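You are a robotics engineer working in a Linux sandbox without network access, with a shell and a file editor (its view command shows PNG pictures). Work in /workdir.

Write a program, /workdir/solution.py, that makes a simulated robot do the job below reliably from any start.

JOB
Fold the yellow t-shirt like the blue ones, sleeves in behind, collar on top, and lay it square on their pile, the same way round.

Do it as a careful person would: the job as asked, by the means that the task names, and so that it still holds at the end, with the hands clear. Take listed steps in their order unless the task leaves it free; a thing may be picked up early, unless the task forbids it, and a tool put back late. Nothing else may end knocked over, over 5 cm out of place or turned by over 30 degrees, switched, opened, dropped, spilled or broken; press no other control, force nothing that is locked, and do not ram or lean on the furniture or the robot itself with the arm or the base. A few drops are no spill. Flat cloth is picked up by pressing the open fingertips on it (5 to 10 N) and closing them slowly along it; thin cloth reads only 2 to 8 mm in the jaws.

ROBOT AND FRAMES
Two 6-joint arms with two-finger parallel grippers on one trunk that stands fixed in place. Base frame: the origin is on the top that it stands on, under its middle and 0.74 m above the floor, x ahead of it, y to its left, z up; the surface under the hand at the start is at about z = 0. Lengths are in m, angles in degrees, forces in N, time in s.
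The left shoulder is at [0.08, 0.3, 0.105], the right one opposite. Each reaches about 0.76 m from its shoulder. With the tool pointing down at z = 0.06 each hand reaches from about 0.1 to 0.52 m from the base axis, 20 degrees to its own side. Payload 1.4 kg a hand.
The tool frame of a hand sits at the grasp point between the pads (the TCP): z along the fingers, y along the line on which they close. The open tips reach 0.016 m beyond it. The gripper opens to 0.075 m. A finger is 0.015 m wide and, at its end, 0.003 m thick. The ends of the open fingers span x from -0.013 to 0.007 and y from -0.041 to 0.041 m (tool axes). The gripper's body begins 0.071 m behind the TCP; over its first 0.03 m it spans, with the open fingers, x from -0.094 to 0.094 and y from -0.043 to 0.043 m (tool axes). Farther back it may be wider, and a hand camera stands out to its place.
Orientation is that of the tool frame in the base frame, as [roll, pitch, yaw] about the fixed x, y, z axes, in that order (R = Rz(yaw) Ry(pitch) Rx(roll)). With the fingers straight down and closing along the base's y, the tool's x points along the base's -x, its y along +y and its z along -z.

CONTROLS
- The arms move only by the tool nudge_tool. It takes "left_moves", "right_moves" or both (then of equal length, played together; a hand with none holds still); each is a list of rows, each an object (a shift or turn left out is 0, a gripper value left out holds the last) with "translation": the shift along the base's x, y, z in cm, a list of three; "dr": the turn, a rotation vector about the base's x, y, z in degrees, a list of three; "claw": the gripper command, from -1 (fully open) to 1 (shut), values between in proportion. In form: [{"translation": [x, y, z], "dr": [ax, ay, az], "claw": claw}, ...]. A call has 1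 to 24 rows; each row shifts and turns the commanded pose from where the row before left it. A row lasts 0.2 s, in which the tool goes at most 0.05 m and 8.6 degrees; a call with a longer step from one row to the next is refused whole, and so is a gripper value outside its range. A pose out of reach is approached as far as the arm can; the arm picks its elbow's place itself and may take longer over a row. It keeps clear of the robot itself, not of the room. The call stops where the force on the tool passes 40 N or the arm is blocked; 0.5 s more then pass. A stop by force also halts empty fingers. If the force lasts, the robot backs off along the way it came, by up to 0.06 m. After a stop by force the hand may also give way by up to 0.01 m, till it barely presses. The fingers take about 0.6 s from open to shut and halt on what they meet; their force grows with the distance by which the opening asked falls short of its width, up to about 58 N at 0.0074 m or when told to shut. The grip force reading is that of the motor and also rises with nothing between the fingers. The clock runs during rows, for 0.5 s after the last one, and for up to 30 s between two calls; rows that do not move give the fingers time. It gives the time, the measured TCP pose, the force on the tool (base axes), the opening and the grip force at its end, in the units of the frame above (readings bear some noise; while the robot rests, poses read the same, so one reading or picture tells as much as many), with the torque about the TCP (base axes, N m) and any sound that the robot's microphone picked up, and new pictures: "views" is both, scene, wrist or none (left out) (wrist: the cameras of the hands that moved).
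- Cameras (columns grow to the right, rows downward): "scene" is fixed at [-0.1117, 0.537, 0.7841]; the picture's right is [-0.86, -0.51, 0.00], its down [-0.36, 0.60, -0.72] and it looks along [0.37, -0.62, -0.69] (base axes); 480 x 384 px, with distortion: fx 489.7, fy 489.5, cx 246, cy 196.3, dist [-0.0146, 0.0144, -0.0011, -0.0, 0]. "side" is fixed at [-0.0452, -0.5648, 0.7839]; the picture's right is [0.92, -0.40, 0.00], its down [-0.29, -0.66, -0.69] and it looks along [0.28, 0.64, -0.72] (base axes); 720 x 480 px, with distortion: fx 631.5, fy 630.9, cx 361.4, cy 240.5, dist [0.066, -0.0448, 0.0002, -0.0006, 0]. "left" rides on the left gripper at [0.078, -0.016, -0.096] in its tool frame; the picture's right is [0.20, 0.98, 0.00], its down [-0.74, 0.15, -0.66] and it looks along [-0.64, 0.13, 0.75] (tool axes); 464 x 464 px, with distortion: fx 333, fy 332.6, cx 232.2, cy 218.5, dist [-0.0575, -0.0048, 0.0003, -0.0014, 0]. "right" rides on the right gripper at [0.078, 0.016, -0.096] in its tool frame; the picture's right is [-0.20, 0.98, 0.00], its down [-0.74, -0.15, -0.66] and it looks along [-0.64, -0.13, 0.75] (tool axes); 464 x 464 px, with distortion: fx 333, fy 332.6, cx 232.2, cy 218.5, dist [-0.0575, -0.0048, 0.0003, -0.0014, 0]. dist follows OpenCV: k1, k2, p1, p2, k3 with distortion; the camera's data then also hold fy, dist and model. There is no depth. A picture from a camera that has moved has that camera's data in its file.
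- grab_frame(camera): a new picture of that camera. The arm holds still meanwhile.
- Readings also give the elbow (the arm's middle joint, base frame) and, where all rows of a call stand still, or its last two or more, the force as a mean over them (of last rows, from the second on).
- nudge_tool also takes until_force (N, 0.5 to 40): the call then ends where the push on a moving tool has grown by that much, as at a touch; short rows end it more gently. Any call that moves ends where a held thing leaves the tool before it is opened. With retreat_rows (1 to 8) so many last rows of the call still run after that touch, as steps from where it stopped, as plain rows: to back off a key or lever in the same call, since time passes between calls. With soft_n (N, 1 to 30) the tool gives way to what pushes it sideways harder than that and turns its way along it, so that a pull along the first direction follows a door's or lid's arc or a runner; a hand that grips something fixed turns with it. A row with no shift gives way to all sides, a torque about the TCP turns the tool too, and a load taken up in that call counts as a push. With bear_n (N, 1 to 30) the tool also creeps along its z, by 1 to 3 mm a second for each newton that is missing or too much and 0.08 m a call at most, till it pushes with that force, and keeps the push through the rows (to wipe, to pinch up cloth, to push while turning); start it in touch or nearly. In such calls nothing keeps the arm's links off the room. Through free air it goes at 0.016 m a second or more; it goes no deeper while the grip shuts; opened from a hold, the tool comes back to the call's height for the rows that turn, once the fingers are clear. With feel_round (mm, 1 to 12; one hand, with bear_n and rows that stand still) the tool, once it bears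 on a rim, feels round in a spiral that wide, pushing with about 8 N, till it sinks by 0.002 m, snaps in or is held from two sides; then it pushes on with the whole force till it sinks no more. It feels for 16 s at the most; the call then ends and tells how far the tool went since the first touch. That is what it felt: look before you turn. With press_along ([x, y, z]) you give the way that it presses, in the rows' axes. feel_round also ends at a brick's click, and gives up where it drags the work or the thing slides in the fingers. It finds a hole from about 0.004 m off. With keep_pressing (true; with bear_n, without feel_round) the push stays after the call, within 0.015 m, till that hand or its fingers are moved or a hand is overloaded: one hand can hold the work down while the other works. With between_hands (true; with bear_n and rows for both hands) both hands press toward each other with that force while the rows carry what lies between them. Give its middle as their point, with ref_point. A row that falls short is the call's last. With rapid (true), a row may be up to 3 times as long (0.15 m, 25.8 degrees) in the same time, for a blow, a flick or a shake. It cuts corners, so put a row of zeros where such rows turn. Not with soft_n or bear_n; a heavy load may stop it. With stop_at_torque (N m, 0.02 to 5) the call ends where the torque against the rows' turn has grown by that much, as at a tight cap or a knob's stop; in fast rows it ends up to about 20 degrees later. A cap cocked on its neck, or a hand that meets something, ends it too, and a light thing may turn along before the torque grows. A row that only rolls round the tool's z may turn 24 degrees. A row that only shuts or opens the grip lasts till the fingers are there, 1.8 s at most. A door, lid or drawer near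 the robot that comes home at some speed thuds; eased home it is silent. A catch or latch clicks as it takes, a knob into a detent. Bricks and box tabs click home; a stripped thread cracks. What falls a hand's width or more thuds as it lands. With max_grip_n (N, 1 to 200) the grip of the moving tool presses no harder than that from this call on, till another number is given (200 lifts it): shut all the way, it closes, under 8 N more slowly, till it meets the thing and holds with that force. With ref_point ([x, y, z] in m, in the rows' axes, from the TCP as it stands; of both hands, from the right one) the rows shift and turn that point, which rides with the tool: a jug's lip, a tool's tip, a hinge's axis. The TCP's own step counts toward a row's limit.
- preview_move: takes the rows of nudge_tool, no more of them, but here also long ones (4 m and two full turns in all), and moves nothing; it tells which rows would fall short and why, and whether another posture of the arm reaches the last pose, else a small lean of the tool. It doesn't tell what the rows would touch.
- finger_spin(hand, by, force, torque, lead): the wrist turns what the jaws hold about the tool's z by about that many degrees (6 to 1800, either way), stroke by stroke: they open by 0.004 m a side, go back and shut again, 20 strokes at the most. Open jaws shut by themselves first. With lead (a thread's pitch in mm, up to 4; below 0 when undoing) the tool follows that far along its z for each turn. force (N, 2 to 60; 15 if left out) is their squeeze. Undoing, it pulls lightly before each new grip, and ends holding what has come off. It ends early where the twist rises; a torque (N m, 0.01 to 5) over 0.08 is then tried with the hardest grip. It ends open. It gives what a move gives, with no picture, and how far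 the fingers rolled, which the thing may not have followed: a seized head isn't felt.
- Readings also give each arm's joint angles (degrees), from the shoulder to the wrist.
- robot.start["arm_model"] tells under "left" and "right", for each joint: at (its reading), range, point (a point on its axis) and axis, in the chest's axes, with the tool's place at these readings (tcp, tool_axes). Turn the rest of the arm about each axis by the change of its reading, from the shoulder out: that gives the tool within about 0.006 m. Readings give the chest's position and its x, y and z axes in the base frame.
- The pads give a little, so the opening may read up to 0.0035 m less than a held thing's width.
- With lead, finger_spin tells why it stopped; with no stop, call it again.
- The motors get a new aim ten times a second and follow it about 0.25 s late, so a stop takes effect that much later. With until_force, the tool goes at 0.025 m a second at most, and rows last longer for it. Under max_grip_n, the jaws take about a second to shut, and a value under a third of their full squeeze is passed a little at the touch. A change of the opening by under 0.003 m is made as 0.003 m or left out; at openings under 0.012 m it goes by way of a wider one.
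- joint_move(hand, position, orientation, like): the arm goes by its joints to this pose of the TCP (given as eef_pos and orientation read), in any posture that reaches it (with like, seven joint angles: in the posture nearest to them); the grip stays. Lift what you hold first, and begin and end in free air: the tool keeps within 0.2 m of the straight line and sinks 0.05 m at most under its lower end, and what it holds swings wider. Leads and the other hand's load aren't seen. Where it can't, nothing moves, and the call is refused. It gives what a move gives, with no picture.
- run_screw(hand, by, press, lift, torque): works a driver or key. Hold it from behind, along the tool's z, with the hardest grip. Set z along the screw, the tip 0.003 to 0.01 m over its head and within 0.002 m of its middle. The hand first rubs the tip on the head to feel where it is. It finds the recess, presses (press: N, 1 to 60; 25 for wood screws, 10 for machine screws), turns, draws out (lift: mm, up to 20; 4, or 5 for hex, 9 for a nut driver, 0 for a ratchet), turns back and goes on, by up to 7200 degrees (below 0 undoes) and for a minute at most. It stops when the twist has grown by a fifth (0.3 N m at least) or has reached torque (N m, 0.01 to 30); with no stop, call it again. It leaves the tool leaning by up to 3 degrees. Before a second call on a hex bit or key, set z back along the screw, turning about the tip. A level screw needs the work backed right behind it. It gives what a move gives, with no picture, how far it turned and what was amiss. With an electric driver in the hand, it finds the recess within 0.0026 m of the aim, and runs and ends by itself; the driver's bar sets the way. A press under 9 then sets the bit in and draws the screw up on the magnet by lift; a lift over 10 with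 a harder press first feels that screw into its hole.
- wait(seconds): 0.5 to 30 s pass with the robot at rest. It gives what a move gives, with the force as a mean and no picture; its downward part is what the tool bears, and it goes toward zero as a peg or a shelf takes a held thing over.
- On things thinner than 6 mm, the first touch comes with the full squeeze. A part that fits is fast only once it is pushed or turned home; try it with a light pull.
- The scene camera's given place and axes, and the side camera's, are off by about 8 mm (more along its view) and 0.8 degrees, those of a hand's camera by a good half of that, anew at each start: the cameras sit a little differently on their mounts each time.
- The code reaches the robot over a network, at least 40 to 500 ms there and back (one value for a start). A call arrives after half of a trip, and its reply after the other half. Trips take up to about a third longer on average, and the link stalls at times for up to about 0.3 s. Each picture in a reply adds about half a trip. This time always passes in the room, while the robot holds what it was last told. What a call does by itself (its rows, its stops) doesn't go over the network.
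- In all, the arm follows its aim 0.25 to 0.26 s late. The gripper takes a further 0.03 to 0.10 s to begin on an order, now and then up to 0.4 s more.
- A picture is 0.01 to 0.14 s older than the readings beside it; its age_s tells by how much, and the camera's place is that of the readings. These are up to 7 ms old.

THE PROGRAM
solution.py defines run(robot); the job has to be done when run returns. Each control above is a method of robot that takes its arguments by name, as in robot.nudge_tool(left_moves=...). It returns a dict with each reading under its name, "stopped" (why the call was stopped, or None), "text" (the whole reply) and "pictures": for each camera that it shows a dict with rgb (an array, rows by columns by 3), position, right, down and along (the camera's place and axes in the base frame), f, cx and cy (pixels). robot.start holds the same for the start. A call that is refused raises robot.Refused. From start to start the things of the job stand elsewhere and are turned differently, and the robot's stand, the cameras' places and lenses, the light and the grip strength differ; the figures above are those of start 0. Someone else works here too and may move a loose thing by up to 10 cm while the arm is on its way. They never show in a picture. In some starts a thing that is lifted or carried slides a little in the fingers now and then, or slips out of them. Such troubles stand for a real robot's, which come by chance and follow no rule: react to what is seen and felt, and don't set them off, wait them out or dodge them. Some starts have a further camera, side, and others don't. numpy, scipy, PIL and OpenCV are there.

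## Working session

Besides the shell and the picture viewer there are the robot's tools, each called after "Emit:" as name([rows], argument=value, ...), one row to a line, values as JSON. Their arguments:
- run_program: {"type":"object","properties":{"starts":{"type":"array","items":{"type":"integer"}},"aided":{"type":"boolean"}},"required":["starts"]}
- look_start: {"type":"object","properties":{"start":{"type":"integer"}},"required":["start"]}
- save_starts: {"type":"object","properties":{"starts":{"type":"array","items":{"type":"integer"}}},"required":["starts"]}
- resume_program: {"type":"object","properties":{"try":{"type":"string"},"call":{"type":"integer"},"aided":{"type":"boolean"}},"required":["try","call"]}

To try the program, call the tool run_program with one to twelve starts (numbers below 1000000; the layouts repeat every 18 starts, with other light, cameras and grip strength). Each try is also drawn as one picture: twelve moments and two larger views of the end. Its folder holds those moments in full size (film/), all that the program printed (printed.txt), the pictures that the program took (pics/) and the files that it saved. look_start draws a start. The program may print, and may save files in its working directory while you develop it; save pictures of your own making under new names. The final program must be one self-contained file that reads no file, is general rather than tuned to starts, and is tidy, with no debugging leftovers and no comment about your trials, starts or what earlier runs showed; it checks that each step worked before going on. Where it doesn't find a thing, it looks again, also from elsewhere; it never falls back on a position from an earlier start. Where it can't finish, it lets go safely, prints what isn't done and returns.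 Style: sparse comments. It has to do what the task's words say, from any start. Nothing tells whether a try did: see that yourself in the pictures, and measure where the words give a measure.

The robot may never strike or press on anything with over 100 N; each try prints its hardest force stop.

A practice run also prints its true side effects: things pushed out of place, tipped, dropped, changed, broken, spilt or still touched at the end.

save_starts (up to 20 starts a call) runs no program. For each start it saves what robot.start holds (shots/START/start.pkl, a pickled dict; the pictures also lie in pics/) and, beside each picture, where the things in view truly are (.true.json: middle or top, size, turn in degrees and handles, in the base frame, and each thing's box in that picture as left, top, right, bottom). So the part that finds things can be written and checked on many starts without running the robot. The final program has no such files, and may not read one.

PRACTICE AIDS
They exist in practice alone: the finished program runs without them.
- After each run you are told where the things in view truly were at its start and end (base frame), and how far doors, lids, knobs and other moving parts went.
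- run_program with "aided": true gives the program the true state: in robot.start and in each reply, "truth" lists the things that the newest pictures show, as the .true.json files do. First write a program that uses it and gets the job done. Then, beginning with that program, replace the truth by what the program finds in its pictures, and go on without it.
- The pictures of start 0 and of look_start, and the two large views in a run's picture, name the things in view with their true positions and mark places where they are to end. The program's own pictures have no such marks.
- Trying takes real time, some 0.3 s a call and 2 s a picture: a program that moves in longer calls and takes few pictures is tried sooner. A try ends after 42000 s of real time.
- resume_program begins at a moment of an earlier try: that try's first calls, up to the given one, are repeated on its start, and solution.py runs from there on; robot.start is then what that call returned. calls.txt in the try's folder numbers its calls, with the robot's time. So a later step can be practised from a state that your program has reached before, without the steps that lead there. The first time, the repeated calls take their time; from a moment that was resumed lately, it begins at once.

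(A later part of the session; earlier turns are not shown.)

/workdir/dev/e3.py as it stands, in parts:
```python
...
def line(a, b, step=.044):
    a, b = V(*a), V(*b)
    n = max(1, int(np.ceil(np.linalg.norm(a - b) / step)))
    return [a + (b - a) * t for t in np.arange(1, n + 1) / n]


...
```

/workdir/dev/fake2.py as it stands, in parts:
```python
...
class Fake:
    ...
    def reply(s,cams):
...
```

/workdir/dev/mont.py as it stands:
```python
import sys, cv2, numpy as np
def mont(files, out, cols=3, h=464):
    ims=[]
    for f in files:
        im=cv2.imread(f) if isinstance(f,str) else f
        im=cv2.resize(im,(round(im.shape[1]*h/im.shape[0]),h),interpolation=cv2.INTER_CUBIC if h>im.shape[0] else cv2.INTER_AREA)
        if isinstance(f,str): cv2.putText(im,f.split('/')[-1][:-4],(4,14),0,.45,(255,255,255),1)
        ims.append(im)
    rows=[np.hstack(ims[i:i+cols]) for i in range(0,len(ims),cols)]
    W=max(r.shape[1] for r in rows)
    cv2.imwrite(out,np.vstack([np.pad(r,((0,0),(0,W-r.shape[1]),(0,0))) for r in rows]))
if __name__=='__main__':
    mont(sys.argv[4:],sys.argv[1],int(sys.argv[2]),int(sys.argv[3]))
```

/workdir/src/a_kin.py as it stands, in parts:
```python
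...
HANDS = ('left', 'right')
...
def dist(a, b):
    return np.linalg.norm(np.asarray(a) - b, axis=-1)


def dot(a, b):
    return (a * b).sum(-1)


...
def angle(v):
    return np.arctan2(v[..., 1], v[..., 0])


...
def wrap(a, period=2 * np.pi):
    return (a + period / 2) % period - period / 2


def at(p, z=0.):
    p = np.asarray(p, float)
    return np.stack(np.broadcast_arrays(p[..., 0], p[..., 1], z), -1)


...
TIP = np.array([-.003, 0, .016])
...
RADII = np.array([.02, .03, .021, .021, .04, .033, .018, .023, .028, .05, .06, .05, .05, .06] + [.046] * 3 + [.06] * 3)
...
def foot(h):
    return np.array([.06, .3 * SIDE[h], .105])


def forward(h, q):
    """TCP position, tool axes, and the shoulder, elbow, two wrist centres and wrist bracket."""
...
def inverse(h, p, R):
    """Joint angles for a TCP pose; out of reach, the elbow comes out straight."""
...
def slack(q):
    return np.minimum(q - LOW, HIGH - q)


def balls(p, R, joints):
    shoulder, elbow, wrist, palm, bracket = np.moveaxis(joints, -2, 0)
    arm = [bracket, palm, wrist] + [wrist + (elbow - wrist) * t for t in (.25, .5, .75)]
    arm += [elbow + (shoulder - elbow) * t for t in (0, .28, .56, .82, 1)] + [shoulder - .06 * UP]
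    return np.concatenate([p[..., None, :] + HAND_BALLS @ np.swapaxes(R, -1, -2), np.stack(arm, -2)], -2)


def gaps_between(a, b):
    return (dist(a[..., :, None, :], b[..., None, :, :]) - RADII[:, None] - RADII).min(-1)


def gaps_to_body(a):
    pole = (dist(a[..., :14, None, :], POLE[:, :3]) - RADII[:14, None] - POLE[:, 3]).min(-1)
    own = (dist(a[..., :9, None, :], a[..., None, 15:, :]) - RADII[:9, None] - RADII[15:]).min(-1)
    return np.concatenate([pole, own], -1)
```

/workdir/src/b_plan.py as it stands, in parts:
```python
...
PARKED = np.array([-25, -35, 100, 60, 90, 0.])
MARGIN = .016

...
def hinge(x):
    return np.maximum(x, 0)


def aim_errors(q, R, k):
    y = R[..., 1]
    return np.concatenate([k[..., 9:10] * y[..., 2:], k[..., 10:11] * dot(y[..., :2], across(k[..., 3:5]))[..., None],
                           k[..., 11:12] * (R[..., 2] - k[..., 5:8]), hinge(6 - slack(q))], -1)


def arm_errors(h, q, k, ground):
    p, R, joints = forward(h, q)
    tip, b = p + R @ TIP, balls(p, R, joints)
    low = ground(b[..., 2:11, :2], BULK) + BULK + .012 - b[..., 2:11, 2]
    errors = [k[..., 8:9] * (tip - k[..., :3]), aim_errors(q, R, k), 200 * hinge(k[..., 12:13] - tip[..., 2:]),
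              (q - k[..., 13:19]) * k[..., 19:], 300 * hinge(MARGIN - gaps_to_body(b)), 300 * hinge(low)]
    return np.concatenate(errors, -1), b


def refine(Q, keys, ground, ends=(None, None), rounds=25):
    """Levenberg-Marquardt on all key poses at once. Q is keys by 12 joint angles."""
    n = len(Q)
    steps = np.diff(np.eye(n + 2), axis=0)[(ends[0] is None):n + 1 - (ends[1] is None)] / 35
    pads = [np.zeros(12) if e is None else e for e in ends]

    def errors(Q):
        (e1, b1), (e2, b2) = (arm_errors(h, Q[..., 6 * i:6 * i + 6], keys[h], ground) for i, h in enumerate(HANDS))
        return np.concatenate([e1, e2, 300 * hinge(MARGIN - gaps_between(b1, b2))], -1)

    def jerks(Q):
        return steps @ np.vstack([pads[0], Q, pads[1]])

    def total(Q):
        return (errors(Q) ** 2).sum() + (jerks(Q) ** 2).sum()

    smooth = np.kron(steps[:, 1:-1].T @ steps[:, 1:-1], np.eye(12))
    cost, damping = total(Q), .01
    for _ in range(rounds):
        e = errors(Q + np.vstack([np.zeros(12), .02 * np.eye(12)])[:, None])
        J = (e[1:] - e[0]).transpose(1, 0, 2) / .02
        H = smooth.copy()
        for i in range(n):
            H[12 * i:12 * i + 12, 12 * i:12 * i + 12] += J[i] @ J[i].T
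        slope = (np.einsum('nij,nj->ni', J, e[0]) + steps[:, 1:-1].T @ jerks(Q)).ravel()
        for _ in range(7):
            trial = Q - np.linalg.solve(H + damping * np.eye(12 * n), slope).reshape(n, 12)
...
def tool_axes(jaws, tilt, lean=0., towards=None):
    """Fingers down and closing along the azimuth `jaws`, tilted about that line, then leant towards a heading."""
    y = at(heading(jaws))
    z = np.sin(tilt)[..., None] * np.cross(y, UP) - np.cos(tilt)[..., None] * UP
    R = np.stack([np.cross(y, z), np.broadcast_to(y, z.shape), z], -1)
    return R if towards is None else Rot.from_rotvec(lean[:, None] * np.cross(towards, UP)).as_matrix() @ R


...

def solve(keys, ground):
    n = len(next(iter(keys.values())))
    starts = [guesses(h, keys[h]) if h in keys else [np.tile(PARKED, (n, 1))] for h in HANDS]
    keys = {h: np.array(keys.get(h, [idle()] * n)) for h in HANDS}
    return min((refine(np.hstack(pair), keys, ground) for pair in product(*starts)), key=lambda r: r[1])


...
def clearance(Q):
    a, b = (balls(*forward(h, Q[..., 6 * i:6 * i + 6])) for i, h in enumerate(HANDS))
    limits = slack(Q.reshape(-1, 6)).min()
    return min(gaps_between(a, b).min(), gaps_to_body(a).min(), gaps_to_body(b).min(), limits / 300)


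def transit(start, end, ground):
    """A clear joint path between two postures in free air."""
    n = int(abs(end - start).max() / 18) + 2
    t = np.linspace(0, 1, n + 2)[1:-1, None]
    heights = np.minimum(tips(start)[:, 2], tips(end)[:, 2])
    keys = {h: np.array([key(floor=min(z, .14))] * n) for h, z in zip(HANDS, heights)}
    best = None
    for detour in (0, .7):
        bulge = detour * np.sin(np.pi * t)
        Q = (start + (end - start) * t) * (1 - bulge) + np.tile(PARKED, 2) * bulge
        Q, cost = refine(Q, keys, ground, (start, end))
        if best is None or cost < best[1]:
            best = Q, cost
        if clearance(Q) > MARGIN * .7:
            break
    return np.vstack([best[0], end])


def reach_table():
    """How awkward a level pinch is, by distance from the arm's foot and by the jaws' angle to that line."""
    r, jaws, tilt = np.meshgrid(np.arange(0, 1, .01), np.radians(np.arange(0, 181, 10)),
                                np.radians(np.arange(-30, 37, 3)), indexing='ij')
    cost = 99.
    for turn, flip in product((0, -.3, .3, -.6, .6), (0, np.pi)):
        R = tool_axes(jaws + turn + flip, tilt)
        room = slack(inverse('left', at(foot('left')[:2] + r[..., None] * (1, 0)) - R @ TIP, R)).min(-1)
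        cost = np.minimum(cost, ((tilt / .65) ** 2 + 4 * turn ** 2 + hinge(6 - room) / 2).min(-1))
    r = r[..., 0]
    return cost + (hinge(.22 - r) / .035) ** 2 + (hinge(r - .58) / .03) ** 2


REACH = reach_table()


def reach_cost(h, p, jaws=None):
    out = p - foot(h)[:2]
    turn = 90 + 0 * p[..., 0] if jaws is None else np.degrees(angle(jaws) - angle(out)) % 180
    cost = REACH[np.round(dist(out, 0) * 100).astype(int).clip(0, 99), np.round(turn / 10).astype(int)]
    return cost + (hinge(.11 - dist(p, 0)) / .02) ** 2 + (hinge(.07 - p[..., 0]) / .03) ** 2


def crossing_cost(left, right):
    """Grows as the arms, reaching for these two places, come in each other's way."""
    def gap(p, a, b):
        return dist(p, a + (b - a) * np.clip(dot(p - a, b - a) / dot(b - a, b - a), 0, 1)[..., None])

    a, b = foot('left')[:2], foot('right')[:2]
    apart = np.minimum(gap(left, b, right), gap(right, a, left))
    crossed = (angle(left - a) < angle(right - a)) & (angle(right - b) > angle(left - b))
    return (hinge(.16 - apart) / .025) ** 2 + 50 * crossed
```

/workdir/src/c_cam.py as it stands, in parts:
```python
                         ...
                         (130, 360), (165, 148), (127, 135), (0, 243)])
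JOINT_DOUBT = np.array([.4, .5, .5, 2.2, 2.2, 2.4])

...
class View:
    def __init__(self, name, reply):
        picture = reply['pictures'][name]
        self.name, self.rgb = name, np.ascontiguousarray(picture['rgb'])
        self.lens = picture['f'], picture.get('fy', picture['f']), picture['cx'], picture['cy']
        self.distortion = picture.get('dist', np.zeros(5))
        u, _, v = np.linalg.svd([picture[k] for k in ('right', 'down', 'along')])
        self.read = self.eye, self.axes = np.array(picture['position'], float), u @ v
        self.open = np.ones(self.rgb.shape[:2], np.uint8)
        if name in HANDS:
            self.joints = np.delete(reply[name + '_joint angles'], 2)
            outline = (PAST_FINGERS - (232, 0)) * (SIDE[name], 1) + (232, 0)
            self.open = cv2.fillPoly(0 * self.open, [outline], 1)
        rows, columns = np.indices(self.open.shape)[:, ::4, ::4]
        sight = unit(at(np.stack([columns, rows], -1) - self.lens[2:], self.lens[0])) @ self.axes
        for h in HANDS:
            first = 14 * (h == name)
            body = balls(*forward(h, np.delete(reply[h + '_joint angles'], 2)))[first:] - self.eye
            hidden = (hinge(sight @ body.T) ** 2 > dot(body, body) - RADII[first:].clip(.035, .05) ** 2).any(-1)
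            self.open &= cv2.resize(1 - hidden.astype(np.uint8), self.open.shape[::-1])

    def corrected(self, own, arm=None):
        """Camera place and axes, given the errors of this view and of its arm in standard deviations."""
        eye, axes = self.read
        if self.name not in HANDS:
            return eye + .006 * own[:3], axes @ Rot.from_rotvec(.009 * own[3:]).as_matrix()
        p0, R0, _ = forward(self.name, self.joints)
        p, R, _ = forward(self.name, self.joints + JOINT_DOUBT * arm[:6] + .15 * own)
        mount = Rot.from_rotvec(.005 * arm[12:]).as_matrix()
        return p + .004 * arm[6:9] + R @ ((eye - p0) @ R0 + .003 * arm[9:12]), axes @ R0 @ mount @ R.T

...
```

View /workdir/v/a.png

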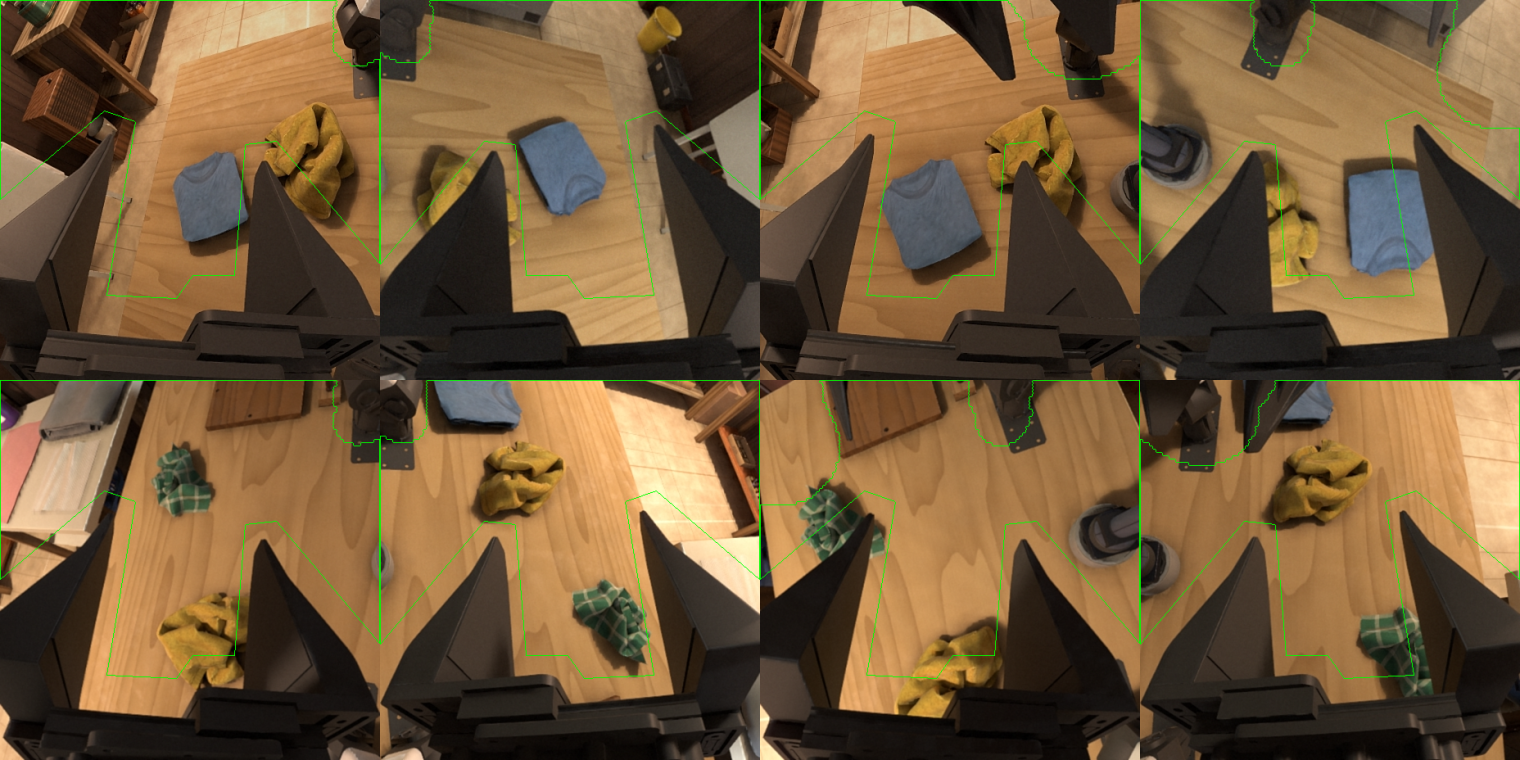

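```bash
cd /workdir; python3 - <<'E'
s=open('src/c_cam.py').read()
old=s[s.index("        for h in HANDS:\n            first = 14"):s.index("    def corrected")]
s=s.replace(old,'''        for h in HANDS:
            p, R, joints = forward(h, np.delete(reply[h + '_joint angles'], 2))
            first = 20 * (h == name)
            body = np.vstack([p + OPEN_FINGERS @ R.T, balls(p, R, joints)])[first:] - self.eye
            radii = np.r_[[.03] * 4, RADII.clip(.035, .05)][first:]
            hidden = (hinge(sight @ body.T) ** 2 > dot(body, body) - radii ** 2).any(-1)
            self.open &= cv2.resize(1 - hidden.astype(np.uint8), self.open.shape[::-1])

''').replace("JOINT_DOUBT = ","OPEN_FINGERS = np.array(list(product([-.005], (-.04, .04), (.005, -.035))))\nJOINT_DOUBT = ")
open('src/c_cam.py','w').write(s)

s=open('src/b_plan.py').read()
s=s.replace("MARGIN = .016","MARGIN = .012")
s=s.replace("def arm_errors(h, q, k, ground):","def arm_errors(h, q, k, ground, margin):").replace("hinge(MARGIN - gaps_to_body(b))","hinge(margin - gaps_to_body(b))")
s=s.replace("def refine(Q, keys, ground, ends=(None, None), rounds=25):","def refine(Q, keys, ground, margin, ends=(None, None)):").replace("for _ in range(rounds):","for _ in range(25):")
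s=s.replace('''        (e1, b1), (e2, b2) = (arm_errors(h, Q[..., 6 * i:6 * i + 6], keys[h], ground) for i, h in enumerate(HANDS))
        return np.concatenate([e1, e2, 300 * hinge(MARGIN - gaps_between(b1, b2))], -1)''','''        (e1, b1), (e2, b2) = (arm_errors(h, Q[..., 6 * i:6 * i + 6], keys[h], ground, margin)
                              for i, h in enumerate(HANDS))
        return np.concatenate([e1, e2, 300 * hinge(margin - gaps_between(b1, b2))], -1)''')
s=s.replace("def solve(keys, ground):","def solve(keys, ground, margin):").replace("refine(np.hstack(pair), keys, ground)","refine(np.hstack(pair), keys, ground, margin)")
s=s.replace("def transit(start, end, ground):","def transit(start, end, ground, margin):").replace("refine(Q, keys, ground, (start, end))","refine(Q, keys, ground, margin + .01, (start, end))").replace("if clearance(Q) > MARGIN * .7:","if clearance(Q) > margin:")
s=s.replace("hinge(6 - slack(q))], -1)","hinge(8 - slack(q))], -1)").replace("limits / 300)","limits / 200)")
a=s.index("def reach_table"); b=s.index("def crossing_cost")
s=s[:a]+'''def reach_table():
    """How awkward a level pinch is, by distance from the arm's foot and by the jaws' angle to that line."""
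    r, jaws, tilt = np.meshgrid(np.arange(0, 1, .01), np.radians(np.arange(0, 181, 10)),
                                np.radians(np.arange(-28, 37, 4)), indexing='ij')
    cost = 99.
    for turn, flip in product((0, -.3, .3, -.6, .6), (0, np.pi)):
        R = tool_axes(jaws + turn + flip, tilt)
        q = inverse('left', at(foot('left')[:2] + r[..., None] * (1, 0)) - R @ TIP, R)
        awkward = (tilt / .65) ** 2 + 4 * turn ** 2 + hinge(8 - slack(q).min(-1)) / 2
        awkward[:26] += (hinge(MARGIN - gaps_to_body(balls(*forward('left', q[:26]))).min(-1)) / .006) ** 2
        cost = np.minimum(cost, awkward.min(-1))
    r = r[..., 0]
    return cost + (hinge(.2 - r) / .06) ** 2 + (hinge(r - .57) / .025) ** 2


REACH = reach_table()


def reach_cost(h, p, jaws=None):
    out = p - foot(h)[:2]
    turn = 90 + 0 * p[..., 0] if jaws is None else np.degrees(angle(jaws) - angle(out)) % 180
    cost = REACH[np.round(dist(out, 0) * 100).astype(int).clip(0, 99), np.round(turn / 10).astype(int)]
    return cost + (hinge(.13 - dist(p, 0)) / .015) ** 2 + (hinge(.08 - p[..., 0]) / .025) ** 2


'''+s[b:]
s+='''

def holding_cost(hands, places, jaws):
    """Cost of holding one or two places with these hands."""
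    cost = sum(reach_cost(*part) for part in zip(hands, places, jaws))
    return cost + (crossing_cost(*(places[hands.index(h)] for h in HANDS)) if len(hands) == 2 else 0)


def choices(count):
    return [HANDS, HANDS[::-1]] if count == 2 else [(h,) for h in HANDS]


def easiest(*stations):
    """Least cost of taking the same hands through stations of (places, jaws)."""
    return np.minimum(*(sum(holding_cost(hands, *s) for s in stations) for hands in choices(len(stations[0][0]))))


def wrist_turn(h, start, jaws, end, turn):
    """Cost of the wrist's roll for turning the jaws on the way between two places, and the way round to go."""
    bearings = [angle(p - foot(h)[:2]) for p in (start, end)]
    swing = wrap(bearings[1] - bearings[0])
    first, roll = wrap(angle(jaws) - bearings[0] + np.pi / 2, np.pi), wrap(turn - swing)
    ways = np.array([(np.maximum(abs(first + a), abs(first + a + roll + b)), roll + b + swing)
                     for a, b in product((-np.pi, 0, np.pi), (0, -2 * np.pi, 2 * np.pi))])
    most, turn = np.take_along_axis(ways, ways[:, :1].argmin(0)[None], 0)[0]
    return (hinge(most - 1.8) / .1) ** 2, turn
'''
open('src/b_plan.py','w').write(s)
E
cat > /tmp/a.py <<'E'
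import time; t=time.time()
exec(open('/workdir/dev/use.py').read())
print(time.time()-t); np.set_printoptions(precision=1)
for r in list(range(8,26,2))+list(range(46,68,2)): print(r,REACH[r,::2])
E
python3 /tmp/a.py
```

```text
1.3972320556640625
8 [21.3 22.2 21.4 25.5 44.4 44.4 25.5 21.4 22.2 21.3]
10 [ 5.1  4.4  5.8  6.7 21.2 21.2  6.7  5.8  4.4  5.1]
12 [2.1 1.8 2.2 3.3 5.5 5.5 3.3 2.2 1.8 2.1]
14 [1.  1.  1.  1.4 1.7 1.7 1.4 1.  1.  1. ]
16 [0.4 0.4 0.4 0.5 0.7 0.7 0.5 0.4 0.4 0.4]
18 [0.1 0.1 0.1 0.1 0.2 0.2 0.1 0.1 0.1 0.1]
20 [0. 0. 0. 0. 0. 0. 0. 0. 0. 0.]
22 [0. 0. 0. 0. 0. 0. 0. 0. 0. 0.]
24 [0. 0. 0. 0. 0. 0. 0. 0. 0. 0.]
46 [0. 0. 0. 0. 0. 0. 0. 0. 0. 0.]
48 [0. 0. 0. 0. 0. 0. 0. 0. 0. 0.]
50 [0.4 0.  0.  0.  0.  0.  0.  0.  0.  0.4]
52 [0.4 0.  0.2 0.2 0.2 0.2 0.2 0.2 0.  0.4]
54 [0.8 0.3 0.4 0.3 0.3 0.3 0.3 0.4 0.3 0.8]
56 [2.2 1.1 0.6 0.4 0.4 0.4 0.4 0.6 1.1 2.2]
58 [5.1 2.3 1.1 0.7 0.7 0.7 0.7 1.1 2.3 5.1]
60 [10.6  3.8  2.7  2.4  2.2  2.2  2.4  2.7  3.8 10.6]
62 [13.1 13.1  6.4  5.3  4.9  4.9  5.3  6.4 13.1 13.1]
64 [17. 17. 17. 17. 17. 17. 17. 17. 17. 17.]
66 [22.1 22.1 22.1 22.1 22.1 22.1 22.1 22.1 22.1 22.1]
```

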